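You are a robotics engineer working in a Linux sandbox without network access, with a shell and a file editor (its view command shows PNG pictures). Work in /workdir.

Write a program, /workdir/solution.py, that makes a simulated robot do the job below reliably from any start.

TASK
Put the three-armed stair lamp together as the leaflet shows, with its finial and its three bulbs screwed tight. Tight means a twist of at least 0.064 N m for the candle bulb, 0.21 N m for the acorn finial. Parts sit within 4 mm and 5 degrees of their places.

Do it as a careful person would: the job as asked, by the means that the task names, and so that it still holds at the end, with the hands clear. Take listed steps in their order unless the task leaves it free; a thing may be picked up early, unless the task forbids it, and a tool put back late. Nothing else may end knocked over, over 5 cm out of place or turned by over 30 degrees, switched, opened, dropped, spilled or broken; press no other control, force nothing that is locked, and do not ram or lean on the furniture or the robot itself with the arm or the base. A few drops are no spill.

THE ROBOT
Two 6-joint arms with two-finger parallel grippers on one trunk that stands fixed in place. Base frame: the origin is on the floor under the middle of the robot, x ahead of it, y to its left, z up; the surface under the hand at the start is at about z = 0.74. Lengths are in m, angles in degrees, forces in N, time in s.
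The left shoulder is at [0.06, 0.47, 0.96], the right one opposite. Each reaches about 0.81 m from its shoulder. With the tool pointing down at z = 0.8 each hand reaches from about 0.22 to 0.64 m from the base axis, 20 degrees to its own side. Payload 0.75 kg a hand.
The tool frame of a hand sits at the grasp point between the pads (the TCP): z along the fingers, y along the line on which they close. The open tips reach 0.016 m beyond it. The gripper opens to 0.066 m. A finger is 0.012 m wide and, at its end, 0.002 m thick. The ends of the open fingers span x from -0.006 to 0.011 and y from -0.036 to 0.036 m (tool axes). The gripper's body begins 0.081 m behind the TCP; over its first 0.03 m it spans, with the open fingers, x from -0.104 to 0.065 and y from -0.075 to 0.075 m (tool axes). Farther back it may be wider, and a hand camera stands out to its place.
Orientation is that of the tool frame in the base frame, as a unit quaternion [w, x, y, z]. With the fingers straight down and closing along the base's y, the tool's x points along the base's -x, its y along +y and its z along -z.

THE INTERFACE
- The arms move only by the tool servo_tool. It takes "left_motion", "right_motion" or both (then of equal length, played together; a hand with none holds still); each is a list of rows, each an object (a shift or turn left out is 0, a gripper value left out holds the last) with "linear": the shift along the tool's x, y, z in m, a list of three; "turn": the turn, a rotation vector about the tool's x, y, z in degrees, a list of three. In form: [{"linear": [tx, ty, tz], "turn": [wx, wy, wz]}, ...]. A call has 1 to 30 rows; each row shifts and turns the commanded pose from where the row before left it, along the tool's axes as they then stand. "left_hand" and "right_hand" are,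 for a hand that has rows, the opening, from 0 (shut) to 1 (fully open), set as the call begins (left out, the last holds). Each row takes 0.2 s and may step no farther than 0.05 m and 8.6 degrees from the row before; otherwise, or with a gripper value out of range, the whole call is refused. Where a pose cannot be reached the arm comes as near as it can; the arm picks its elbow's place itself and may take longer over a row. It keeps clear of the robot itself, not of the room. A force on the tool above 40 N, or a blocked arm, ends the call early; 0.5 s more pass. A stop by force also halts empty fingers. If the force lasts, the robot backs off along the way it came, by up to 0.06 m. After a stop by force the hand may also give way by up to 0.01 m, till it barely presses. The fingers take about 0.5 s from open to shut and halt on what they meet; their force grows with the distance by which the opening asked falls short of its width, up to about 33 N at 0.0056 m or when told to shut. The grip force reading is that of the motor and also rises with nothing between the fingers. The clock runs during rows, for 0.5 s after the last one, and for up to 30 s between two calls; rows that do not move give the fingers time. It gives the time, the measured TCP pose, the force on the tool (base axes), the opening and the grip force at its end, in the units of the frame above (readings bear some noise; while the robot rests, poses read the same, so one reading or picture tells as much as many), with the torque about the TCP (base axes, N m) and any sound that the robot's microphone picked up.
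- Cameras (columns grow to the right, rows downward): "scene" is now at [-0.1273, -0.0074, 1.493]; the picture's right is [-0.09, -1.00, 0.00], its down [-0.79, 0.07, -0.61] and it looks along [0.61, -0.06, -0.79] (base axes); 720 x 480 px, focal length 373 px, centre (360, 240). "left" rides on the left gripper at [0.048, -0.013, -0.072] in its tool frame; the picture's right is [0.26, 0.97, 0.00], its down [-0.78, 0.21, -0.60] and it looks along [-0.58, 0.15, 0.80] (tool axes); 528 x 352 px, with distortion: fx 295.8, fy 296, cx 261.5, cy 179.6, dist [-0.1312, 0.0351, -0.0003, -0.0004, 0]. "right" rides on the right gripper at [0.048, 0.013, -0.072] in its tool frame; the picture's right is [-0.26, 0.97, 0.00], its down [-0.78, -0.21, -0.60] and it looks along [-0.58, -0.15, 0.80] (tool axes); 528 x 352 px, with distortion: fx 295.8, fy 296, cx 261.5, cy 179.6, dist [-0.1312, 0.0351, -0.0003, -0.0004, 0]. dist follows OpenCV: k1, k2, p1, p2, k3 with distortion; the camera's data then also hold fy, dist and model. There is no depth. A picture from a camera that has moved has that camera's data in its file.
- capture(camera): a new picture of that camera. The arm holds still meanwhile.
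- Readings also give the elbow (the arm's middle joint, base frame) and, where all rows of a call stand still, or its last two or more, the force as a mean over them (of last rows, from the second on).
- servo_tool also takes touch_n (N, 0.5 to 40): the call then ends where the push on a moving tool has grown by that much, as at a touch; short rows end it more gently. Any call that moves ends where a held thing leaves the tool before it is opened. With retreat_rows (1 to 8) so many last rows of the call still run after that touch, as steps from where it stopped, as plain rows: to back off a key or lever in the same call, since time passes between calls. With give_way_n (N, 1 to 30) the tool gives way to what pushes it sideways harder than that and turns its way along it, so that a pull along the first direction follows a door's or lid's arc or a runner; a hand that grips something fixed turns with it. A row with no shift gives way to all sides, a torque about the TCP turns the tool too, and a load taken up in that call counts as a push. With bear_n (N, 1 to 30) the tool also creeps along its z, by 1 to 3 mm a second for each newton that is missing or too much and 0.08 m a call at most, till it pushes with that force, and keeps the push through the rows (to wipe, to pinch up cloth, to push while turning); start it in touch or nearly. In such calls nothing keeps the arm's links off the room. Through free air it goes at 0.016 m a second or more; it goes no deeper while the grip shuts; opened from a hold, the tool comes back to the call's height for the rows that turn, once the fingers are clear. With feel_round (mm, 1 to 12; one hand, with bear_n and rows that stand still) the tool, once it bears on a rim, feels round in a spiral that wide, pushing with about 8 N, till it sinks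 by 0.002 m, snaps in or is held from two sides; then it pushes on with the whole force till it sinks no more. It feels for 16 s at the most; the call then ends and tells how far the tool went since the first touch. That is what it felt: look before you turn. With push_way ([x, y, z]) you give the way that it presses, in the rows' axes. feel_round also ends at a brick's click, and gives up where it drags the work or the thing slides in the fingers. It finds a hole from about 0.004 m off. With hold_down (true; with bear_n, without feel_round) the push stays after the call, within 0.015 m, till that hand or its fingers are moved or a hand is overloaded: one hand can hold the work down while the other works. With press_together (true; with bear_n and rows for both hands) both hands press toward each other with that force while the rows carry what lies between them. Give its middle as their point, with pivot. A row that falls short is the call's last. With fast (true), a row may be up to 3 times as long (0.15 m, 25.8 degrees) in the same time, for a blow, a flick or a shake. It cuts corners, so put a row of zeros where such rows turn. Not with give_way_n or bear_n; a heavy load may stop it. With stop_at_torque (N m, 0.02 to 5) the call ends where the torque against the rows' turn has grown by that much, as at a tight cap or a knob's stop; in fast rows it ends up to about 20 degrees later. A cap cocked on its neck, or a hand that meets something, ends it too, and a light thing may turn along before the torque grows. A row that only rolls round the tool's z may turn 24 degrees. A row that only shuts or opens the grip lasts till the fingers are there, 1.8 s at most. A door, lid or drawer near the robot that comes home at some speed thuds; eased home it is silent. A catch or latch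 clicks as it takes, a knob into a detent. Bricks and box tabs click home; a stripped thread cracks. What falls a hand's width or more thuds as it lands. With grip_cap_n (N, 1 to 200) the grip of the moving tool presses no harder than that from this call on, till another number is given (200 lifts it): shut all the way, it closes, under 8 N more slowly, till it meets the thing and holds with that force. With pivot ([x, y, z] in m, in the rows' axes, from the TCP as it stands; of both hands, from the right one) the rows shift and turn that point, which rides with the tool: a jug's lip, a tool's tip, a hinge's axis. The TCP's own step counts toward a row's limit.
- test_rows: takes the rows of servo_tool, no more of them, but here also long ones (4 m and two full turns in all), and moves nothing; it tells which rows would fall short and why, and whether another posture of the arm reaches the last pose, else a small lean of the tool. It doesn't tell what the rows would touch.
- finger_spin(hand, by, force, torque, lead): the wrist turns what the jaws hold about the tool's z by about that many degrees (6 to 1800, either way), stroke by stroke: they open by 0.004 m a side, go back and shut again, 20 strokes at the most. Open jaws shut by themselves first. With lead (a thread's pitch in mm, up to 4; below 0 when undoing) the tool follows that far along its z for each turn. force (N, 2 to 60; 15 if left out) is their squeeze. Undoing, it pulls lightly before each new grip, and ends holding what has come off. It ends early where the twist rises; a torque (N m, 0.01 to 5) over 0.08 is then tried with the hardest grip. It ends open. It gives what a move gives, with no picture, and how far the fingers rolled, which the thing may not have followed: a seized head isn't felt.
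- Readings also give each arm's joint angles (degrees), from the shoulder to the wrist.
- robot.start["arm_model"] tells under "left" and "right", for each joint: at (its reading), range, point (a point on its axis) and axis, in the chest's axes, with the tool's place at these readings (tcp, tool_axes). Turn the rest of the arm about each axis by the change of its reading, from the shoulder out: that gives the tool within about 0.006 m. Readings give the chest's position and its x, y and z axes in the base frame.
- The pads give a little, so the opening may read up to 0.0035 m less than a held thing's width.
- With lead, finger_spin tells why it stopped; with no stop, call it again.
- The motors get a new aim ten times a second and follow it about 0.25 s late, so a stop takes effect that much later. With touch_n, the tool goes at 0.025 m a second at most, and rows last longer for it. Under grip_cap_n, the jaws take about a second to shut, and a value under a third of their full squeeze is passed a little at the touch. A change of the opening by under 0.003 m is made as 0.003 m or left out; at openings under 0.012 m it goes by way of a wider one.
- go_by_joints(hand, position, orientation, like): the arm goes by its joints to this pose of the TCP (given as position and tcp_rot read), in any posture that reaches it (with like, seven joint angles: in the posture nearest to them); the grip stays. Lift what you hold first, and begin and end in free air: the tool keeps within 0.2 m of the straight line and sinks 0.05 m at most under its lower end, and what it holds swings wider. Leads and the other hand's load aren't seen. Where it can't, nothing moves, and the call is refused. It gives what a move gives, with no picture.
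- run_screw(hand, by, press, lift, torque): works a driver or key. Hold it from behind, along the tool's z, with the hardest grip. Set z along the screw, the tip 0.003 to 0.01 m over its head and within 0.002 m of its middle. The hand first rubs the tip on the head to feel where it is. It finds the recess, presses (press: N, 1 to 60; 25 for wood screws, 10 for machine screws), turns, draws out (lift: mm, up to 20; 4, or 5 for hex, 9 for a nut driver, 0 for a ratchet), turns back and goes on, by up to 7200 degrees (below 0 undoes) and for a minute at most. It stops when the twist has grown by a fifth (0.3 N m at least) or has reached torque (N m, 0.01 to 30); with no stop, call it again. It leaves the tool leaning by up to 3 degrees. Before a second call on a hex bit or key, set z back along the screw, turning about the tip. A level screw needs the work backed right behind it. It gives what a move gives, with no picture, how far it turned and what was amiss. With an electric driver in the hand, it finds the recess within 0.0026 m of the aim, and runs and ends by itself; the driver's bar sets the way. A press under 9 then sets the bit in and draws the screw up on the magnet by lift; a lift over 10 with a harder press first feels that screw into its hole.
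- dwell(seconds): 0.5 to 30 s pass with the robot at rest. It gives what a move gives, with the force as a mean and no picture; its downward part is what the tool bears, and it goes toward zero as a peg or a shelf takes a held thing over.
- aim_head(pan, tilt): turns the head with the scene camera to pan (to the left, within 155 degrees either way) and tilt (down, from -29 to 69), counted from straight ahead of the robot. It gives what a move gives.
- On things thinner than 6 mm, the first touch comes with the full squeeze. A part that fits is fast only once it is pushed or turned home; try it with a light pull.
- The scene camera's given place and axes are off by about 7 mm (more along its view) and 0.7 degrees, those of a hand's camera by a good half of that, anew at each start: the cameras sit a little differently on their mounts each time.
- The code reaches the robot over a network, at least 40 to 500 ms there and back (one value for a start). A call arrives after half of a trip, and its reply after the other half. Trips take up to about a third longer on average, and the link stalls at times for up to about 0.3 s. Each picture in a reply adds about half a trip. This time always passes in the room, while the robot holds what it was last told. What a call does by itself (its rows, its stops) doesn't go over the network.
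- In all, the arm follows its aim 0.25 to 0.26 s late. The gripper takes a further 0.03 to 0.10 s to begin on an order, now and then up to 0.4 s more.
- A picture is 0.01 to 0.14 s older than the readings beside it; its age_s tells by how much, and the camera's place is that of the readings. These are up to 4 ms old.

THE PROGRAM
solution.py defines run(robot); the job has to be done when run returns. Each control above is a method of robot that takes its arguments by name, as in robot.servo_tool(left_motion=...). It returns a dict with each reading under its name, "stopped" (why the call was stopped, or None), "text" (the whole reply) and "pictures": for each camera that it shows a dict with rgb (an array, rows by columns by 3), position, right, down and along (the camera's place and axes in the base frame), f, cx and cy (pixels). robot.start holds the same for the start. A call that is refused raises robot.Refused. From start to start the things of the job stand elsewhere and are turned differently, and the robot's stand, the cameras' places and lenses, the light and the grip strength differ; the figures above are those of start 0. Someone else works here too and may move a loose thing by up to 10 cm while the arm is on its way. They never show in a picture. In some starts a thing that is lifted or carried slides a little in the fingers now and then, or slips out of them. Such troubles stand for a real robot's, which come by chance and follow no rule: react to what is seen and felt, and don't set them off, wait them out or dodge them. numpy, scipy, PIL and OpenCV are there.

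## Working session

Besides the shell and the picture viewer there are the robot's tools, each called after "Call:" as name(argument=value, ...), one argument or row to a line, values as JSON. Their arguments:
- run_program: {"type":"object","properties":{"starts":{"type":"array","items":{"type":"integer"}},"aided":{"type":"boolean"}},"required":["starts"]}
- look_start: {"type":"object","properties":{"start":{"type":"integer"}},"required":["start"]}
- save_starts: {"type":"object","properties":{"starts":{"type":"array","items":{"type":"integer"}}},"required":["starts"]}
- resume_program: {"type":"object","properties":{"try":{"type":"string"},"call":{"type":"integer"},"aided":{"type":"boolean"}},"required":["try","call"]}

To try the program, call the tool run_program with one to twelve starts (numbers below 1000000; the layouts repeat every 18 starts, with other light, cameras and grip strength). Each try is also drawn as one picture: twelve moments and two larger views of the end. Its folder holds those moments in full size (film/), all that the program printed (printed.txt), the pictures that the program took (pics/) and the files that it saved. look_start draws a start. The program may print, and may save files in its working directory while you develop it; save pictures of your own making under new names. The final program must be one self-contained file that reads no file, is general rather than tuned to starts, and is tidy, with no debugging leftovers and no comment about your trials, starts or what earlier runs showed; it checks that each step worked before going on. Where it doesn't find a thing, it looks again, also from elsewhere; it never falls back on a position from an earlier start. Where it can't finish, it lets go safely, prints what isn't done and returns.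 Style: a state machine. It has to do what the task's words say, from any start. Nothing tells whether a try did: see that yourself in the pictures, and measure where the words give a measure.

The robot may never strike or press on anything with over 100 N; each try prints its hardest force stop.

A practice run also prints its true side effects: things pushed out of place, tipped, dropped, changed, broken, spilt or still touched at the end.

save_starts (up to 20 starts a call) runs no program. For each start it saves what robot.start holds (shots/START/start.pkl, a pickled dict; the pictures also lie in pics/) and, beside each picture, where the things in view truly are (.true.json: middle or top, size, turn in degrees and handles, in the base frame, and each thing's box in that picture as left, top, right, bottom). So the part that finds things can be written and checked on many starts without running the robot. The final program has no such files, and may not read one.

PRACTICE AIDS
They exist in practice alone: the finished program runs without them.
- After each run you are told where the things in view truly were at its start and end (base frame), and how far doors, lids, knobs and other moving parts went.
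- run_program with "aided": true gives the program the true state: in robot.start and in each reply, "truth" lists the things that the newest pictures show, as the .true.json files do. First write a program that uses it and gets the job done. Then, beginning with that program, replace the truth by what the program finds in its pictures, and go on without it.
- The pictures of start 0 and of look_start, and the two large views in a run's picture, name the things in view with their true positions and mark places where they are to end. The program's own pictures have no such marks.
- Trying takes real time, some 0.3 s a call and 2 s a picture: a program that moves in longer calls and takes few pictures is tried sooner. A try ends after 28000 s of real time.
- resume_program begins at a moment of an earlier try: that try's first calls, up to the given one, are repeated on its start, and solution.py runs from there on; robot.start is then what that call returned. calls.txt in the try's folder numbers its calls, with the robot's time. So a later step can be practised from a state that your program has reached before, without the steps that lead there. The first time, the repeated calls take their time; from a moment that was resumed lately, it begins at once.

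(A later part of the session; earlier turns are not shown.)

```bash
cd /workdir && cat src/a_math.py src/b_arm.py src/c_solid.py src/d_parts.py
```

```text
import cv2
import numpy as np
from scipy import ndimage
from scipy.spatial.transform import Rotation

cv2.setNumThreads(1)

MM = 0.001
DEG = np.pi / 180
TABLE_Z = 0.74
UP = np.array([0.0, 0.0, 1.0])


class Trouble(Exception):
    """A step did not go as planned."""


# ---------------------------------------------------------------- poses

def unit(v):
    v = np.asarray(v, float)
    return v / np.maximum(np.linalg.norm(v, axis=-1, keepdims=True), 1e-12)


def norm(v):
    return float(np.linalg.norm(v))


def wrap(angle):
    return (angle + np.pi) % (2 * np.pi) - np.pi


def exp(turn):
    return Rotation.from_rotvec(turn).as_matrix()


def log(R):
    return Rotation.from_matrix(R).as_rotvec()


def pose(R=None, p=(0, 0, 0)):
    T = np.eye(4)
    if R is not None:
        T[:3, :3] = R
    T[:3, 3] = p
    return T


def shift(x=0.0, y=0.0, z=0.0):
    return pose(None, (x, y, z))


def spin(axis, angle):
    """Pose (or stack of poses) turned about the axis 0, 1 or 2."""
    c, s = np.cos(angle), np.sin(angle)
    T = np.zeros(np.shape(angle) + (4, 4)) + np.eye(4)
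    i, j = (axis + 1) % 3, (axis + 2) % 3
    T[..., i, i], T[..., i, j], T[..., j, i], T[..., j, j] = c, -s, s, c
    return T


def rx(angle):
    return spin(0, angle)


def ry(angle):
    return spin(1, angle)


def rz(angle):
    return spin(2, angle)


def inv(T):
    out = np.zeros_like(T)
    out[..., :3, :3] = np.swapaxes(T[..., :3, :3], -1, -2)
    out[..., :3, 3] = -np.einsum('...ij,...j->...i', out[..., :3, :3], T[..., :3, 3])
    out[..., 3, 3] = 1
    return out


def apply(T, points):
    points = np.asarray(points, float)
    if T.ndim == 2:
        return points @ T[:3, :3].T + T[:3, 3]
    return points @ np.swapaxes(T[..., :3, :3], -1, -2) + T[..., None, :3, 3]


def moved(T, by):
    return pose(T[:3, :3], T[:3, 3] + by)


def turned(T, turn, about):
    """T turned by a rotation vector about a point, both in the outer frame."""
    R = exp(turn)
    return pose(R, about - R @ about) @ T


def swing(a, b):
    """The shortest rotation vector that takes direction a to direction b."""
    axis = np.cross(unit(a), unit(b))
    angle = np.arctan2(norm(axis), unit(a) @ unit(b))
    if norm(axis) < 1e-9:
        axis = np.cross(a, (0.6, 0.8, 0.1))
    return unit(axis) * angle


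def along(direction, origin=(0, 0, 0)):
    """A pose whose z axis has this direction."""
    return pose(exp(swing(UP, direction)), origin)


def twist(x):
    """Pose of a small step: three turns, then three shifts."""
    return pose(exp(x[:3]), x[3:6])


def untwist(T):
    return np.r_[log(T[:3, :3]), T[:3, 3]]


def adjoint(T):
    """Takes a small step in the frame T to the same step in the outer frame."""
    A = np.zeros((6, 6))
    A[:3, :3] = A[3:, 3:] = T[:3, :3]
    A[3:, :3] = np.cross(T[:3, 3], T[:3, :3].T).T
    return A


def blend(A, B, part):
    turn = log(B[:3, :3] @ A[:3, :3].T)
    return pose(exp(turn * part) @ A[:3, :3], A[:3, 3] + part * (B[:3, 3] - A[:3, 3]))


def gap(A, B):
    """Distance and angle between two poses."""
    return norm(A[:3, 3] - B[:3, 3]), norm(log(A[:3, :3].T @ B[:3, :3]))


def lean(T):
    return float(np.arccos(np.clip(T[2, 2], -1, 1)))


def heading(v):
    return float(np.arctan2(v[1], v[0]))


def nearest_rotation(M):
    u, _, vt = np.linalg.svd(M)
    return u @ vt


def from_reading(position, quaternion):
    return pose(Rotation.from_quat(np.roll(quaternion, -1)).as_matrix(), position)


def from_picture(picture):
    return pose(nearest_rotation(np.array([picture[k] for k in ('right', 'down', 'along')]).T), picture['position'])


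# ---------------------------------------------------------------- the arms' kinematics

UPPER_ARM, ELBOW_OFFSET, FOREARM, WRIST_TO_TCP = 0.3, 0.05955, 0.3, 0.1998
JOINT_LOW = np.array([-168, -98, 22, -165, -99, -168]) * DEG
JOINT_HIGH = np.array([168, 66, 172, 165, 120, 168]) * DEG
FULL_OPENING = 0.066
TOOL_DOWN = ry(np.pi)


def shoulder(side):
    return np.array([0.06, 0.47 * side, 0.96])


def links(side, q):
    """The frames after each of the six joints, for one posture or a stack of them."""
    frame, frames = shift(*shoulder(side)), []
    for step in (rz(-side * q[..., 0]), ry(q[..., 1]), shift(ELBOW_OFFSET, 0, UPPER_ARM) @ ry(q[..., 2]),
                 shift(z=FOREARM) @ rz(-side * q[..., 3]), ry(q[..., 4]),
                 rz(-side * q[..., 5]) @ shift(z=WRIST_TO_TCP)):
        frame = frame @ step
        frames.append(frame)
    return frames


def joint_twists(side, q):
    """Columns: the tool's turn about the base's origin and its shift, per radian of each joint."""
    frames = links(side, q)
    axes = np.array([f[:3, 1] if j in (1, 2, 4) else -side * f[:3, 2] for j, f in enumerate(frames)])
    return np.hstack([axes, np.cross([f[:3, 3] for f in frames], axes)]).T


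def postures(side, T):
    """Both wrist solutions for each tool pose, as (..., 2, 6); NaN where the wrist is out of reach."""
    d = T[..., :3, 3] - WRIST_TO_TCP * T[..., :3, 2] - shoulder(side)
    span, upper = np.linalg.norm(d, axis=-1), np.hypot(UPPER_ARM, ELBOW_OFFSET)
    azimuth, slope = np.arctan2(d[..., 1], d[..., 0]), np.arccos(d[..., 2] / span)
    with np.errstate(invalid='ignore'):
        above = np.arccos((upper ** 2 + span ** 2 - FOREARM ** 2) / (2 * upper * span))
        below = np.arccos((FOREARM ** 2 + span ** 2 - upper ** 2) / (2 * FOREARM * span))
    lift = slope - above - np.arctan2(ELBOW_OFFSET, UPPER_ARM)
    M = inv(rz(azimuth) @ ry(slope + below)) @ T
    roll, twirl = np.arctan2(M[..., 1, 2], M[..., 0, 2]), np.arctan2(M[..., 2, 1], -M[..., 2, 0])
    bend = np.arccos(np.clip(M[..., 2, 2], -1, 1))
    return np.stack([np.stack([-side * azimuth, lift, slope + below - lift, wrap(flip - side * roll),
                               sign * bend, wrap(flip - side * twirl)], -1)
                     for flip, sign in ((0, 1), (np.pi, -1))], -2)


def within_limits(q):
    return np.all((q > JOINT_LOW) & (q < JOINT_HIGH), -1)


def tool_facing(yaw, pitch=0.0, roll=0.0):
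    """Tool orientation with its camera looking toward yaw and its fingers swung up that way by pitch."""
    return rz(yaw) @ ry(-np.asarray(pitch)) @ TOOL_DOWN @ rz(roll)


# ---------------------------------------------------------------- solids

GREEN, BRASS, WOOD, WHITE, BROWN, BLACK, STEEL = range(7)
EDGE_STEP = 1.2 * MM


def steps(length, spacing=EDGE_STEP, least=1):
    n = max(least, int(np.ceil(length / spacing - 0.01)))
    return (np.arange(n) + 0.5) / n


def edge_rows(point, tangent, face_a, face_b, convex, sharp):
    """Edge samples: point, tangent, the normals of the two faces, and two flags."""
    shape = np.broadcast_shapes(*(np.shape(v) for v in (point, tangent, face_a, face_b)))
    columns = [np.broadcast_to(v, shape).reshape(-1, 3) for v in (point, tangent, face_a, face_b)]
    return np.hstack(columns + [np.tile([convex, sharp], (len(columns[0]), 1))])


class Lathe:
    """A turned solid. The outline (radius, height in mm) runs out along the bottom and in along the top."""

    hollow = False

    def __init__(self, outline, material, T=np.eye(4), sides=48):
        self.outline = np.array(outline, float) * MM
        self.material, self.T, self.sides = material, T, sides

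    def edges(self):
        def ring(r, z, angle):
            r, z, angle = np.broadcast_arrays(r, z, angle)
            return np.stack([r * np.cos(angle), r * np.sin(angle), z], -1)

        corners = self.outline
        runs = np.roll(corners, -1, 0) - corners
        normals = unit(runs[:, ::-1] * [1, -1])
        seams = 2 * np.pi * np.arange(self.sides)[:, None] / self.sides
        half = np.pi / self.sides
        rows = []
        for (r, z), run, before, after in zip(corners, runs, np.roll(normals, 1, 0), normals):
            if r > 0:
                angle = 2 * np.pi * steps(2 * np.pi * r, least=16)
                rows.append(edge_rows(ring(r, z, angle), ring(1, 0, angle + np.pi / 2), ring(*before, angle),
                                      ring(*after, angle), before[0] * after[1] > before[1] * after[0],
                                      before @ after < 0.75))
            if after[0] > 0.05:
                t = steps(norm(run))
                rows.append(edge_rows(ring(r + t * run[0], z + t * run[1], seams), ring(*unit(run), seams),
                                      ring(*after, seams - half), ring(*after, seams + half), 1, 0))
        return np.vstack(rows)

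    def distance(self, points):
        points = apply(inv(self.T), points)
        r, z = np.hypot(points[:, 0], points[:, 1]), points[:, 2]
        best, inside = np.full(len(r), 1.0), np.zeros(len(r), bool)
        for (r0, z0), (r1, z1) in zip(self.outline, np.roll(self.outline, -1, 0)):
            if r0 == 0 and r1 == 0:
                continue
            dr, dz = r1 - r0, z1 - z0
            t = np.clip(((r - r0) * dr + (z - z0) * dz) / (dr * dr + dz * dz), 0, 1)
            best = np.minimum(best, (r - r0 - t * dr) ** 2 + (z - z0 - t * dz) ** 2)
            if dz:
                inside ^= ((z0 > z) != (z1 > z)) & (r < r0 + (z - z0) * dr / dz)
        return np.sqrt(best) * np.where(inside, -1, 1)


class Block:
    """A box between the given limits in mm; as a hollow, it is cut out of the other solids."""

    def __init__(self, x, y, z, material, T=np.eye(4), hollow=False):
        limits = np.array([x, y, z], float) * MM
        self.half = (limits[:, 1] - limits[:, 0]) / 2
        self.material, self.T, self.hollow = material, T @ shift(*limits.mean(1)), hollow

    def edges(self):
        axes, rows = np.eye(3), []
        for k in range(3):
            run = (2 * steps(2 * self.half[k]) - 1)[:, None] * self.half[k] * axes[k]
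            for a in (axes[k - 1], -axes[k - 1]):
                for b in (axes[k - 2], -axes[k - 2]):
                    points = run + (a + b) * self.half
                    if self.hollow:
                        rows.append(edge_rows(points, axes[k], a, -b, 1, 1))
                        rows.append(edge_rows(points, axes[k], b, -a, 1, 1))
                    else:
                        rows.append(edge_rows(points, axes[k], a, b, 1, 1))
        return np.vstack(rows)

    def distance(self, points):
        q = np.abs(apply(inv(self.T), points)) - self.half


class Wedge:
    """A solid between two level rectangles, each given as (x0, x1, y0, y1, z) in mm."""

    hollow = False

    def __init__(self, low, high, material, T=np.eye(4)):
        self.material, self.T = material, T
        self.corners = np.array([[(x0, y0, z), (x1, y0, z), (x1, y1, z), (x0, y1, z)]
                                 for x0, x1, y0, y1, z in (low, high)], float) * MM
        bottom, top = self.corners
        self.sides = unit(np.cross(np.roll(bottom, -1, 0) - bottom, top - bottom))

    def edges(self):
        bottom, top = self.corners
        rows = []
        for k in range(4):
            for a, b, face in ((bottom[k], top[k], self.sides[k - 1]), (bottom[k], bottom[k - 3], -UP),
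                               (top[k], top[k - 3], UP)):
                rows.append(edge_rows(a + steps(norm(b - a), 0.6 * MM)[:, None] * (b - a), unit(b - a),
                                      self.sides[k], face, 1, 1))
        return np.vstack(rows)

    def distance(self, points):
        points = apply(inv(self.T), points)
        bottom, top = self.corners
        planes = np.c_[points @ self.sides.T - np.sum(self.sides * bottom, 1),
                       bottom[0, 2] - points[:, 2], points[:, 2] - top[0, 2]]
        return planes.max(1)


class Bore:
    """A round blind hole, cut from above out of the other solids; sizes in mm."""

    hollow = True

    def __init__(self, radius, floor, mouth, material, T):
        self.radius, self.floor, self.mouth = radius * MM, floor * MM, mouth * MM
        self.material, self.T = material, T

    def edges(self):
        out = rz(2 * np.pi * steps(2 * np.pi * self.radius))[:, :3, 0]
        return edge_rows(out * self.radius + self.mouth * UP, np.cross(UP, out), UP, -out, 1, 1)

    def distance(self, points):
        points = apply(inv(self.T), points)
        return np.maximum(np.hypot(points[:, 0], points[:, 1]) - self.radius, self.floor - points[:, 2])


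def tube(path, radius, material):
    """Round-ended pieces along a path of (x, z) points in mm."""
    pieces = []
    for (x0, z0), (x1, z1) in zip(path, path[1:]):
        length = np.hypot(x1 - x0, z1 - z0)
        cap = [(radius * np.sin(a), radius * np.cos(a)) for a in np.arange(4) * np.pi / 6]
        outline = [(r, -h) for r, h in cap] + [(r, length + h) for r, h in cap[::-1]]
        pieces.append(Lathe(outline, material, along((x1 - x0, 0, z1 - z0), (x0 * MM, 0, z0 * MM)), 32))
    return pieces


class Shape:
    """A part made of solids, with its edges, a distance field and sample points on its skin."""

    def __init__(self, solids, grid=1.0 * MM):
        self.solids = solids
        rows = self.raw_edges()
        self.kept = self.real_edges(rows)
        rows = rows[self.kept]
        self.point, self.tangent, self.face_a, self.face_b = (rows[:, i:i + 3] for i in (0, 3, 6, 9))
        self.convex, self.sharp, self.material = rows[:, 12] > 0, rows[:, 13] > 0, rows[:, 14].astype(int)
        low, high = self.point.min(0), self.point.max(0)
        self.centre = (low + high) / 2
        self.radius = float(np.linalg.norm(self.point - self.centre, axis=1).max())
        self.skin = self.point[np.unique(np.rint(self.point / (4 * grid)), axis=0, return_index=True)[1]]
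        self.grid, self.origin = grid, low - 4 * MM
        size = np.ceil((high + 4 * MM - self.origin) / grid).astype(int) + 1
        layer = np.indices(size[1:]).reshape(2, -1).T
        self.field = np.array([self.exact_distance(self.origin + grid * np.c_[np.full(len(layer), i), layer])
                               for i in range(size[0])], np.float32).reshape(size)

    def raw_edges(self):
        rows = []
        for solid in self.solids:
            e = solid.edges()
            vectors = (e[:, 3:12].reshape(-1, 3) @ solid.T[:3, :3].T).reshape(-1, 9)
            rows.append(np.c_[apply(solid.T, e[:, :3]), vectors, e[:, 12:], np.full(len(e), solid.material)])
        return np.vstack(rows)

    def real_edges(self, rows):
        """Those samples that lie on the skin, with air outside both their faces."""
        point, a, b = rows[:, :3], rows[:, 6:9], rows[:, 9:12]
        inward = np.where(rows[:, 12:13] > 0, -0.3 * MM, 0.3 * MM)
        keep = self.exact_distance(point - 0.3 * MM * unit(a + b)) < 0
        for first, second in ((a, b), (b, a)):
            beside = inward * unit(second - first * np.sum(first * second, 1, keepdims=True)) * rows[:, 13:14]
            keep &= self.exact_distance(point + 0.3 * MM * first + beside) > 0.1 * MM
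        return keep

    def exact_distance(self, points):
        best = np.full(len(points), 1.0)
        for solid in self.solids:
            d = solid.distance(points)
            best = np.maximum(best, -d) if solid.hollow else np.minimum(best, d)
        return best

    def distance(self, points):
        """Distance from the skin (below 0 inside); outside the field it is estimated from its border."""
        cells = (points.reshape(-1, 3) - self.origin) / self.grid
        clipped = np.clip(cells, 0, np.array(self.field.shape) - 1)
        inner = ndimage.map_coordinates(self.field, clipped.T, order=1, prefilter=False)
        outer = np.linalg.norm(cells - clipped, axis=1) * self.grid
        far = np.sqrt(np.maximum(inner - 4 * MM, 0) ** 2 + (outer + 4 * MM) ** 2)
        return np.where(outer > 0, np.maximum(far, inner), inner).reshape(points.shape[:-1])

    def blocks(self, points, eye, start=1.5 * MM):
        """Whether the part stands between each point and the eye (all in the part's frame)."""
        way = unit(eye - points)
        middle = np.sum((self.centre - points) * way, 1)
        chord = self.radius ** 2 - np.sum((self.centre - points) ** 2, 1) + middle ** 2
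        chord = np.sqrt(np.maximum(chord, 0))
        t = np.maximum(middle - chord, start)
        end = np.minimum(middle + chord, np.linalg.norm(eye - points, axis=1))
        hit = np.zeros(len(points), bool)
        live = np.flatnonzero(t < end)
        while len(live):
            d = self.distance(points[live] + t[live, None] * way[live])
            hit[live[d < -0.15 * MM]] = True
            t[live] += np.maximum(d, 1.5 * MM)
            live = live[(t[live] < end[live]) & ~hit[live]]
        return hit


# ---------------------------------------------------------------- the parts (sizes in mm)

HUB_TOP, ROD_TOP, ARM_SPAN, SOCKET_TOP = 87.3, 188.0, 108.85, 117.2
SLOTS = [rz(k * 2 * np.pi / 3) for k in range(3)]
BULB_HOLES = [shift(x * MM) for x in (-57.7, 0, 57.7)]
ARM_POCKETS = [shift(x * MM, -49.8 * MM) for x in (-80, 0, 80)]
YAWS = 24


def foot_solids():
    solids = [Lathe([(0, 0), (70, 0), (70, 7.1), (56, 15.4), (21.9, 25.6), (14.8, 38.4), (14.3, 47.8), (12.4, 54.2),
                     (29.1, 54.9), (37.9, 61.1), (37.9, HUB_TOP), (0, HUB_TOP)], BRASS, sides=64)]
    for T in SLOTS:
        for top, beyond in ((HUB_TOP, 37.9), (HUB_TOP + 30, 58)):
            solids += [Block((12.7, 28.7), (-8, 8), (64, top), BRASS, T, hollow=True),
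                       Block((26.7, beyond), (-4.8, 4.8), (75.4, top), BRASS, T, hollow=True)]
    return solids + [Lathe([(0, 85), (3.8, 85), (3.8, 186.5), (2.8, ROD_TOP), (0, ROD_TOP)], STEEL)]


def arm_solids():
    """The origin is the middle of the socket's top; the square block lies toward -x."""
    bend = [(-82.3, -35.4), (-60.5, -35.4), (-42, -58.6), (-16.3, -59.8), (-1.1, -51.7), (0, -39.5)]
    return [Block((-96, -80.3), (-7.8, 7.8), (-50.7, -29.9), BRASS), *tube(bend, 4.1, BRASS),
            Lathe([(0, -39.5), (5, -39.5), (10.6, -31.5), (26.8, -30), (26.8, -21.3), (25, -21.3), (25, -29),
                   (0, -29)], BRASS),
            Lathe([(0, -30), (10.6, -30), (10.6, 0), (6.3, 0), (6.3, -15), (0, -15)], WHITE)]


def cover_solids():
    return [Lathe([(4.3, 0), (39, 0), (39, 4.5), (30, 7.1), (12.4, 15), (12.7, 24.3), (10.9, 28), (4.3, 28)], BRASS,
                  sides=64)]


def column_solids():
    return [Lathe([(4.3, 0), (13.9, 0), (13.9, 3.4), (9.5, 10.4), (12.6, 34), (8.5, 50.6), (13, 55.7), (13.8, 60),
                   (4.3, 60)], BROWN)]


def finial_solids():
    return [Lathe([(0, 14), (4.3, 14), (4.3, 0), (9.7, 0), (9.7, 3.8), (6.6, 5.8), (13.3, 10.1), (14.4, 17.5),
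                   (12.9, 26.1), (8, 33.7), (0, 38)], BRASS)]


def bulb_solids():
    return [Lathe([(0, 0), (3.5, 0), (5.4, 1.6), (5.4, 14.6), (0, 14.6)], STEEL),
            Lathe([(0, 13.6), (7.9, 13.6), (12.3, 23.3), (13.5, 35.7), (12.9, 43.7), (8.8, 60.4), (2, 71.6), (0, 74)],
                  WHITE)]


def shade_solids():
    outside = [(22.8, 0), (23.3, 10), (27.5, 22.4), (29, 34.2), (28.6, 53.2), (27.2, 64.9), (29.5, 80)]
    return [Lathe(outside + [(r - 2.7, z) for r, z in outside[::-1]], WHITE)]


def bulb_holder_solids():
    return [Block((-100, 100), (-22, 22), (0, 20), WOOD)] + [Bore(6.4, 5, 20, WOOD, T) for T in BULB_HOLES]


def arm_holder_solids():
    solids = [Block((-118, 118), (-69, 69), (0, 6.7), WOOD)]
    for T in ARM_POCKETS:
        solids += [Block((-15.1, 15.1), (-15.1, 15.1), (5.7, 34.1), WOOD, T),
                   Block((-9, 9), (-9, 9), (12, 34.1), WOOD, T, hollow=True),
                   Block((-9, 9), (-9, 9), (12, 43), WOOD, T, hollow=True),
                   Block((-6.1, 6.1), (52.9, 65.1), (5.7, 11.4), WOOD, T)]
    return solids


def leaflet_solids():
    """The origin is the middle of the lower front edge; the sheet leans toward +x."""
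    return [Wedge((0, 193, -210, 210, 0), (149, 193, -210, 210, 262), WHITE)]


def finger_solids():
    half = FULL_OPENING / MM / 2
    return [Wedge((-21.1, 19.8, half + 4.9, half + 24.6, -40), (-1.7, 8.2, half - 0.26, half + 1.32, 16), BLACK),
            Wedge((-21.1, 19.8, -half - 24.6, -half - 4.9, -40), (-1.7, 8.2, -half - 1.32, -half + 0.26, 16), BLACK)]


def resting(shape, up):
    """The pose on the table in which this direction of the shape points up, its middle over the origin."""
    T = pose(exp(swing(up, UP))) @ shift(*-shape.centre)
    return shift(z=-apply(T, shape.point)[:, 2].min()) @ T


class Kind:
    """A sort of thing: its shape, the ways in which it rests, and the grasps that suit it.

    Each hold gives a height on the thing's axis, how far beyond the TCP that point lies, the width there (all mm),
    and the least and greatest tilt of the hand from the axis (degrees).
    """

    def __init__(self, name, solids, count, grid=1.0, ups=(UP,), holds=(), squeeze=200, is_round=True):
        self.name, self.count, self.is_round, self.squeeze = name, count, is_round, squeeze
        self.shape = Shape(solids, grid * MM)
        self.material = np.bincount(self.shape.material).argmax()
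        self.rests = [resting(self.shape, up) for up in ups]
        rows = np.array([(height * MM, depth * MM, width * MM, pitch * DEG, yaw * DEG)
                         for height, depth, width, least, most in holds
                         for pitch in np.arange(-75, 76, 7.5) if least <= abs(pitch) <= most
                         for yaw in np.arange(YAWS) * 360 / YAWS]).reshape(-1, 5)
        self.height, self.depth, self.width, self.pitch, self.yaw = rows.T
        self.grasps = tool_facing(self.yaw, self.pitch)
        self.grasps[:, :3, 3] = np.outer(self.height, UP) - self.depth[:, None] * self.grasps[:, :3, 2]


def catalogue():
    side, nearly_side = (-1, 0, 0), (-1, 0, 0.07)
    fallen = [(x, sign * y, z) for x, y, z in ((0.04, 0.82, 0.57), (0.2, 0.98, 0), (0.21, 0.77, -0.6))
              for sign in (1, -1)]
    kinds = [
        Kind('leaflet', leaflet_solids(), 1, grid=6, is_round=False),
        Kind('arm holder', arm_holder_solids(), 1, grid=2, is_round=False),
        Kind('bulb holder', bulb_holder_solids(), 1, grid=2, is_round=False),
        Kind('foot', foot_solids(), 1, grid=1.5, holds=[(150, 5, 7.6, 0, 60)], is_round=False),
        Kind('shade', shade_solids(), 3, ups=(UP, nearly_side), holds=[(66, 4, 58, 0, 45), (45, 4, 58, 30, 60)],
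             squeeze=16),
        Kind('arm', arm_solids(), 3, ups=(UP, *fallen), holds=[(-10, 7, 21.2, 0, 75)], is_round=False),
        Kind('cover', cover_solids(), 1, holds=[(23, 9.5, 25, 0, 45)]),
        Kind('bulb', bulb_solids(), 3, ups=(nearly_side,), holds=[(36, 9, 27, 0, 75)], squeeze=16),
        Kind('column', column_solids(), 1, ups=(UP, side), holds=[(48, 2, 27, 0, 30), (34, 9, 25, 30, 75)]),
        Kind('finial', finial_solids(), 1, ups=(side, UP), holds=[(18, 9, 28.6, 0, 75)])]
    return {kind.name: kind for kind in kinds}
```

```bash
cd /workdir && cat src/e_view.py src/f_belief.py
```

```text
# ---------------------------------------------------------------- pictures

# Colours against that of the table: material, share, then mean and spread of log(r/g), log(b/g) and log(g).
PALETTE = [(GREEN, 3.0, (0, 0, -0.1), (0.04, 0.06, 0.4)),
           (BRASS, 1.0, (0.42, -0.85, -0.3), (0.15, 0.35, 0.6)),
           (BRASS, 0.1, (0.15, -0.3, 0.4), (0.08, 0.2, 0.15)),
           (WOOD, 0.5, (0.42, -0.35, -0.2), (0.08, 0.12, 0.4)),
           (WHITE, 1.0, (0.12, 0.1, 0.25), (0.05, 0.08, 0.3)),
           (BROWN, 0.3, (0.75, -0.3, -1.7), (0.2, 0.3, 0.4)),
           (BLACK, 1.0, (0.1, 0.15, -1.3), (0.07, 0.1, 0.45))]


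def table_colour(rgb):
    """Median colour of the green table top, or None where too little of it shows."""
    v = cv2.blur(rgb, (5, 5))[::4, ::4].reshape(-1, 3) + 1.0
    a, b = np.log(v[:, 0] / v[:, 1]), np.log(v[:, 2] / v[:, 1])
    green = (v[:, 1] > 60) & (v[:, 1] < 235) & (a < 0.01) & (a > -0.4) & (b < 0.05) & (b > -0.4) & (a + b < -0.14)
    return np.median(v[green], 0) if green.mean() > 0.02 else None


def material_shares(colour):
    """For each pixel and material, how well the colour speaks for it, from 0 to 1."""
    r, g, b = cv2.split(colour + np.float32(0.03))
    features = np.log(r / g), np.log(b / g), np.log(g)
    share = np.zeros(g.shape + (7,), np.float32)
    for material, weight, mean, spread in PALETTE:
        miss = sum(((f - m) / s) ** 2 for f, m, s in zip(features, mean, spread))
        share[..., material] += weight / float(np.prod(spread)) * np.exp(-0.5 * miss)
    share /= share.sum(2, keepdims=True) + 1e-3
    share[..., STEEL] = 1 - share[..., GREEN] - 0.5 * share[..., BRASS]
    share[..., [BRASS, WOOD]] += 0.4 * share[..., [WOOD, BRASS]]
    return share


class View:
    """One picture with its camera: lens, pose T in the base frame, and what each pixel is made of."""

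    def __init__(self, picture, T, table):
        self.rgb = np.ascontiguousarray(picture['rgb'])
        self.height, self.width = self.rgb.shape[:2]
        self.focal = np.array([picture['f'], picture.get('fy', picture['f'])])
        self.middle = np.array([picture['cx'], picture['cy']]) - 0.5
        self.dist = np.array(picture.get('dist', np.zeros(5)), float)
        self.T = T
        colour = cv2.GaussianBlur(self.rgb.astype(np.float32), (0, 0), 0.7) / np.float32(table)
        r, g, b = cv2.split(colour)
        self.signal = cv2.merge([(r + g + b) / 3, 2.0 * (r - g), 1.2 * (g - b)])
        self.share = material_shares(colour)
        self.robot_depth = np.full((self.height, self.width), 9, np.float32)

    def project(self, points):
        """Pixels of points given in the camera's frame."""
        xy = points[..., :2] / np.maximum(points[..., 2:], 0.005)
        k1, k2, p1, p2, _ = self.dist
        x, y = xy[..., 0], xy[..., 1]
        r2 = np.minimum(x * x + y * y, 2.5)
        bend = 1 + r2 * (k1 + k2 * r2)
        return self.middle + self.focal * np.stack([x * bend + 2 * p1 * x * y + p2 * (r2 + 2 * x * x),
                                                    y * bend + 2 * p2 * x * y + p1 * (r2 + 2 * y * y)], -1)

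    def pixels(self, points):
        return self.project(apply(inv(self.T), points))

    def rays(self, pixels):
        """Directions in the base frame through these pixels."""
        seen = (np.asarray(pixels, float) - self.middle) / self.focal
        xy = seen
        for _ in range(6):
            r2 = np.sum(xy * xy, -1, keepdims=True)
            xy = seen / (1 + r2 * (self.dist[0] + self.dist[1] * r2))
        return unit(np.concatenate([xy, np.ones_like(xy[..., :1])], -1) @ self.T[:3, :3].T)

    def on_level(self, pixels, z):
        """Where the rays through these pixels meet the level plane at height z."""
        rays = self.rays(pixels)
        return self.T[:3, 3] + rays * ((z - self.T[2, 3]) / np.minimum(rays[..., 2:], -1e-3))

    def hide_behind(self, points, grow=0.0):
        """Notes a convex piece of the robot, given by its corners in the base frame."""
        points = apply(inv(self.T), points)
        points = points[points[:, 2] > 0.004]
        if len(points) < 3:
            return
        outline = cv2.convexHull(np.clip(np.rint(self.project(points)), -9999, 9999).astype(np.int32))
        covered = np.zeros((self.height, self.width), np.uint8)
        cv2.fillConvexPoly(covered, outline, 1)
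        cv2.polylines(covered, [outline], True, 1, 1 + 2 * int(grow))
        np.minimum(self.robot_depth, np.float32(points[:, 2].min()), out=self.robot_depth, where=covered > 0)

    def cells(self, pixels):
        return (np.clip(np.rint(pixels[..., 1]), 0, self.height - 1).astype(int),
                np.clip(np.rint(pixels[..., 0]), 0, self.width - 1).astype(int))

    def clear(self, pixels, depth=8.0, margin=2):
        """Whether points at these pixels and depths lie in the picture and not behind the robot."""
        inside = np.all((pixels >= margin) & (pixels < (self.width - margin, self.height - margin)), -1)
        return inside & (self.robot_depth[self.cells(pixels)] > depth)

    def share_at(self, pixels, material):
        return self.share[(*self.cells(pixels), material)]


# ---------------------------------------------------------------- fitting shapes to pictures

class Contour:
    """The edges of a shape that a view should show, and where the picture has them."""

    def __init__(self, view, shape, T, others=(), spacing=3.0):
        self.view, self.shape = view, shape
        local = inv(view.T) @ T
        eye = inv(local)[:3, 3]
        a = np.sum(shape.face_a * (eye - shape.point), 1)
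        b = np.sum(shape.face_b * (eye - shape.point), 1)
        rim = (a * b < 0) & shape.convex
        index = np.flatnonzero(rim | (shape.sharp & (a > 0) & (b > 0)))
        points = apply(local, shape.point[index])
        pixels = view.project(points)
        keep = view.clear(pixels, points[:, 2], 3) & (points[:, 2] > 0.02)
        index, pixels = index[keep], pixels[keep]
        outward = unit(shape.face_a[index] + shape.face_b[index])
        lifted = shape.point[index] + 0.3 * MM * outward
        keep = ~shape.blocks(lifted, eye)
        for other, place in others:
            into = inv(place) @ T
            keep[keep] = ~other.blocks(apply(into, lifted[keep]), apply(into, eye), 2.5 * MM)
        cells = (pixels[keep] // spacing).astype(int) @ [1, 1000]
        chosen = np.flatnonzero(keep)[np.unique(cells, return_index=True)[1]]
        self.index = index[chosen]
        self.point, self.rim, self.material = shape.point[self.index], rim[self.index], shape.material[self.index]
        self.depth = apply(local, self.point)[:, 2]
        pixels = pixels[chosen]
        run = unit(view.project(apply(local, self.point + 0.1 * MM * shape.tangent[self.index])) - pixels)
        out = view.project(apply(local, self.point + 0.1 * MM * outward[chosen])) - pixels
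        self.normal = run[:, ::-1] * [1, -1]
        self.normal *= np.where(np.sum(self.normal * out, 1) < 0, -1, 1)[:, None]
        self.found = pixels
        self.weight = np.zeros(len(pixels))

    def __len__(self):
        return len(self.point)

    def search(self, T, reach):
        """Looks across each edge, up to reach pixels either way, for the likeliest change of colour."""
        view = self.view
        pixels = view.pixels(apply(T, self.point))
        offsets = np.arange(-int(np.ceil(reach)) - 2, int(np.ceil(reach)) + 3)
        line = pixels[:, None] + offsets[:, None] * self.normal[:, None]
        signal = cv2.remap(view.signal, line.astype(np.float32), None, cv2.INTER_LINEAR, None, cv2.BORDER_REPLICATE)
        change = np.linalg.norm(signal[:, 2:] - signal[:, :-2], axis=2)
        before, here, after = change[:, :-2], change[:, 1:-1], change[:, 2:]
        peak = (here >= before) & (here > after)
        at = offsets[2:-2] + 0.5 * (after - before) / np.maximum(2 * here - before - after, 1e-6) * peak
        contrast = here / (0.25 + signal[:, 2:-2, 0])
        own = view.share_at(line, self.material[:, None])
        inner, outer = np.maximum(own[:, :-4], own[:, 1:-3]), own[:, 4:]
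        likely = np.where(self.rim[:, None], (0.15 + 0.85 * inner) * (1 - 0.5 * outer),
                          0.1 + 0.5 * np.minimum(inner, outer))
        quality = peak * likely * contrast ** 2 / (contrast ** 2 + 0.1 ** 2)
        quality *= view.clear(line[:, 2:-2], self.depth[:, None])
        best = np.argmax(quality * np.exp(-0.5 * (at / (0.7 * reach)) ** 2), 1)
        rows = np.arange(len(self))
        self.found = pixels + (at[rows, best] * peak[rows, best])[:, None] * self.normal
        self.weight = quality[rows, best]

    def misses(self, T):
        return np.sum((self.view.pixels(apply(T, self.point)) - self.found) * self.normal, 1)

    def flow(self, T):
        """How each edge's pixel moves as the shape takes a small step in its own frame: (n, 2, 6)."""
        here = self.view.pixels(apply(T, self.point))
        by_shift = np.stack([self.view.pixels(apply(T, self.point + 1e-5 * e)) - here for e in np.eye(3)], 2) / 1e-5
        return np.concatenate([np.cross(self.point[:, None], by_shift), by_shift], 2)

    def slopes(self, T):
        return np.einsum('ni,nik->nk', self.normal, self.flow(T))

    def doubt(self, T, spread):
        """How many pixels the edges may be off, for a pose of this covariance."""
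        slopes = self.slopes(T)
        return float(np.sqrt(np.percentile(np.sum(slopes @ spread * slopes, 1), 85)))

    def support(self, T):
        """Share of the expected edges that the picture bears out, from 0 to 1."""
        self.search(T, 2.5)
        met = np.minimum(self.weight / np.where(self.rim, 0.4, 0.3), 1) * np.exp(-0.5 * (self.misses(T) / 1.2) ** 2)
        worth = np.where(self.rim, 1.0, 0.4)
        return float(met @ worth / worth.sum())

    def outline_score(self, T, steps_tried, width):
        """For each small step of the pose: how much more of the shape's colour lies inside its rim than outside."""
        rim = np.flatnonzero(self.rim & (self.material != STEEL))
        rim = rim[::1 + len(rim) // 120]
        pixels = self.view.pixels(apply(T, self.point[rim])) + np.einsum('nik,sk->sni', self.flow(T)[rim], steps_tried)
        inside, outside = (self.view.share_at(pixels + way * self.normal[rim], self.material[rim])
                           for way in (-width, width))
        return np.sum((inside * (1 - 0.7 * outside)) * self.view.clear(pixels, self.depth[rim]), 1) / max(len(rim), 1)


class Fit:
    """The pose near a guess at which a shape's edges best meet those of a picture.

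    The guess has the covariance spread, in the shape's frame. The picture alone says: rows @ step = values.
    """

    LEAST_EDGES = 12

    def __init__(self, view, shape, guess, spread, others, is_round=False, begin=None):
        self.view, self.shape, self.guess, self.is_round = view, shape, guess, is_round
        self.step = np.zeros(6) if begin is None else begin
        self.support, self.edges, self.surprise = 0.0, 0, 0.0
        firmness = np.linalg.inv(spread + 1e-12 * np.eye(6))
        reach = None
        for _ in range(3):
            self.contour = Contour(view, shape, self.T, others)
            if len(self.contour) < self.LEAST_EDGES:
                return
            reach = reach or np.clip(2.5 * self.contour.doubt(self.T, spread), 3, 8)
            before = view.pixels(apply(self.T, self.contour.point))
            for _ in range(3):
                self.contour.search(self.T, reach)
                for _ in range(2):
                    H, g = self.normal_equations(max(0.7, reach / 4))
                    self.step = self.step - np.linalg.solve(H + firmness, g + firmness @ self.step)
                reach = max(2.5, 0.7 * reach)
            if np.abs(view.pixels(apply(self.T, self.contour.point)) - before).max() < 1.5:
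                break
        self.support, self.edges = self.contour.support(self.T), len(self.contour)
        self.surprise = float(self.step @ firmness @ self.step)
        H, g = self.normal_equations(0.7)
        strength, axes = np.linalg.eigh(H)
        useful = strength > 1.0
        self.rows = np.sqrt(strength[useful])[:, None] * axes.T[useful]
        self.values = self.rows @ self.step - axes.T[useful] @ g / np.sqrt(strength[useful])

    @property
    def T(self):
        return self.guess @ twist(self.step)

    def normal_equations(self, scale):
        misses, slopes = self.contour.misses(self.T), self.contour.slopes(self.T)
        if self.is_round:
            slopes[:, 2] = 0
        weight = self.contour.weight / (1 + (misses / scale) ** 2) / scale ** 2
        return slopes.T @ (slopes * weight[:, None]), slopes.T @ (weight * misses)

    def noise(self, roughness):
        """Covariance of the values: pixel noise, and the part of the error that no number of edges takes away."""
        seen = apply(self.T, self.contour.point)
        middle = seen.mean(0)
        size = np.sqrt(2 * np.mean(np.sum((seen - middle) ** 2, 1)))
        distance = norm(middle - self.view.T[:3, 3])
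        blur = roughness + 0.25 * distance / self.view.focal[0]
        frame = along(middle - self.view.T[:3, 3], middle)
        spread = self.rows @ adjoint(inv(self.T) @ frame) * (blur * np.array([1.5 / size, 1.5 / size, 0.7 / size,
                                                                              1, 1, distance / size]))
        return np.eye(len(self.rows)) + spread @ spread.T


def best_fit(view, shape, guess, spread, others, is_round, rng):
    """A Fit that, where the guess is vague, first tries many poses by colour."""
    contour = Contour(view, shape, guess, others)
    if len(contour) < Fit.LEAST_EDGES:
        return None
    doubt = contour.doubt(guess, spread)
    beginnings = [np.zeros(6)]
    if doubt > 2.5:
        root = np.linalg.cholesky(spread + 1e-12 * np.eye(6))
        flow = contour.flow(guess)[::1 + len(contour) // 20]
        draws = 1.2 * rng.standard_normal((int(min(4000, 100 * doubt)), 6))
        score = contour.outline_score(guess, draws @ root.T, np.clip(doubt / 3, 2, 4)) - 0.004 * np.sum(draws ** 2, 1)
        for _ in range(3):
            best = draws[np.argmax(score)]
            score[np.linalg.norm(flow @ root @ (draws - best).T, axis=1).mean(0) < 5] = -1
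            for size in (min(0.5, 4 / doubt), min(0.3, 2 / doubt)):
                near = np.vstack([best, best + size * rng.standard_normal((200, 6))])
                best = near[np.argmax(contour.outline_score(guess, near @ root.T, 2) - 0.004 * np.sum(near ** 2, 1))]
            beginnings.append(root @ best)
    fits = [Fit(view, shape, guess, spread, others, is_round, begin) for begin in beginnings]
    return max(fits, key=lambda fit: fit.support * min(1, fit.edges / len(contour) + 0.2) - 0.004 * fit.surprise)


# ---------------------------------------------------------------- what is believed, and how firmly

class Belief:
    """A Kalman filter over the errors of arms, cameras and things. Each owner has six entries in it."""

    SIZE = 6 * 32

    def __init__(self):
        self.owners = []
        self.P = np.zeros((self.SIZE, self.SIZE))

    def enrol(self, owner):
        self.owners.append(owner)
        return slice(6 * len(self.owners) - 6, 6 * len(self.owners))

    def surprise(self, H, values, noise):
        return float(values @ np.linalg.solve(H @ self.P @ H.T + noise, values))

    def update(self, H, values, noise):
        HP = H @ self.P
        gain = np.linalg.solve(HP @ H.T + noise, HP).T
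        self.P -= gain @ HP
        self.P = (self.P + self.P.T) / 2
        for owner, step in zip(self.owners, (gain @ values).reshape(-1, 6)):
            owner.correct(step)

    def fade(self, slot, kept):
        self.P[slot] *= kept
        self.P[:, slot] *= kept


class Angles:
    """Errors of an arm's six joints."""

    def __init__(self, belief, degrees):
        self.belief, self.slot = belief, belief.enrol(self)
        self.value, self.variance = np.zeros(6), np.diag((np.array(degrees) * DEG) ** 2)
        belief.P[self.slot, self.slot] = self.variance

    def correct(self, step):
        self.value = self.value + step

    def fade(self, kept):
        self.value = self.value * kept
        self.belief.fade(self.slot, kept)
        self.belief.P[self.slot, self.slot] += (1 - kept ** 2) * self.variance


class Body:
    """Something with an uncertain pose on a parent: a hand, another body, or None for the room."""

    def __init__(self, belief, local, parent=None):
        self.belief, self.slot = belief, belief.enrol(self)
        self.local, self.parent = local, parent

    @property
    def T(self):
        return self.local if self.parent is None else self.parent.T @ self.local

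    def jacobian(self):
        """Its small step in the base frame, per entry of the belief."""
        J = np.zeros((6, Belief.SIZE)) if self.parent is None else self.parent.jacobian()
        J[:, self.slot] += adjoint(self.T)
        return J

    def against(self, other):
        """Its small step in its own frame as seen from another, per entry of the belief."""
        return adjoint(inv(self.T)) @ (self.jacobian() - (0 if other is None else other.jacobian()))

    def correct(self, step):
        self.local = self.local @ twist(step)

    def covariance(self, degrees, millimetres, frame):
        """The covariance, in its own frame, of turns and shifts of these sizes along a frame's axes."""
        root = adjoint(inv(self.T) @ frame) * np.r_[np.ones(3) * degrees * DEG, np.ones(3) * millimetres * MM]
        return root @ root.T

    def loosen(self, degrees, millimetres, frame):
        self.belief.P[self.slot, self.slot] += self.covariance(degrees, millimetres, frame)

    def put(self, local, parent=None):
        """Sets the pose anew, as certain and unrelated to all else."""
        self.local, self.parent = local, parent
        self.belief.fade(self.slot, 0)

    def pass_to(self, parent):
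        """Changes the parent; the pose and what is known about it stay."""
        J, P, T = self.against(parent), self.belief.P, self.T
        P[self.slot] = J @ P
        P[:, self.slot] = P @ J.T
        self.local, self.parent = T if parent is None else inv(parent.T) @ T, parent

    def pull(self, goal, degrees, millimetres, frame, other=None):
        """Takes in that it lies at the goal pose, this closely along a frame's axes, as seen from another."""
        error = np.r_[np.ones(3) * degrees * DEG, np.ones(3) * millimetres * MM]
        H = adjoint(inv(frame) @ self.T) @ self.against(other)
        self.belief.update(H, untwist(inv(frame) @ goal @ inv(self.T) @ frame), np.diag(error ** 2))


class Thing(Body):
    """A part of the lamp, a holder or the leaflet."""

    def __init__(self, belief, kind):
        super().__init__(belief, np.eye(4))
        self.kind, self.shape = kind, kind.shape
        self.known = False
        self.misses = 0

    @property
    def middle(self):
        return apply(self.T, self.shape.centre)

    @property
    def level_frame(self):
        return shift(*self.middle)
```

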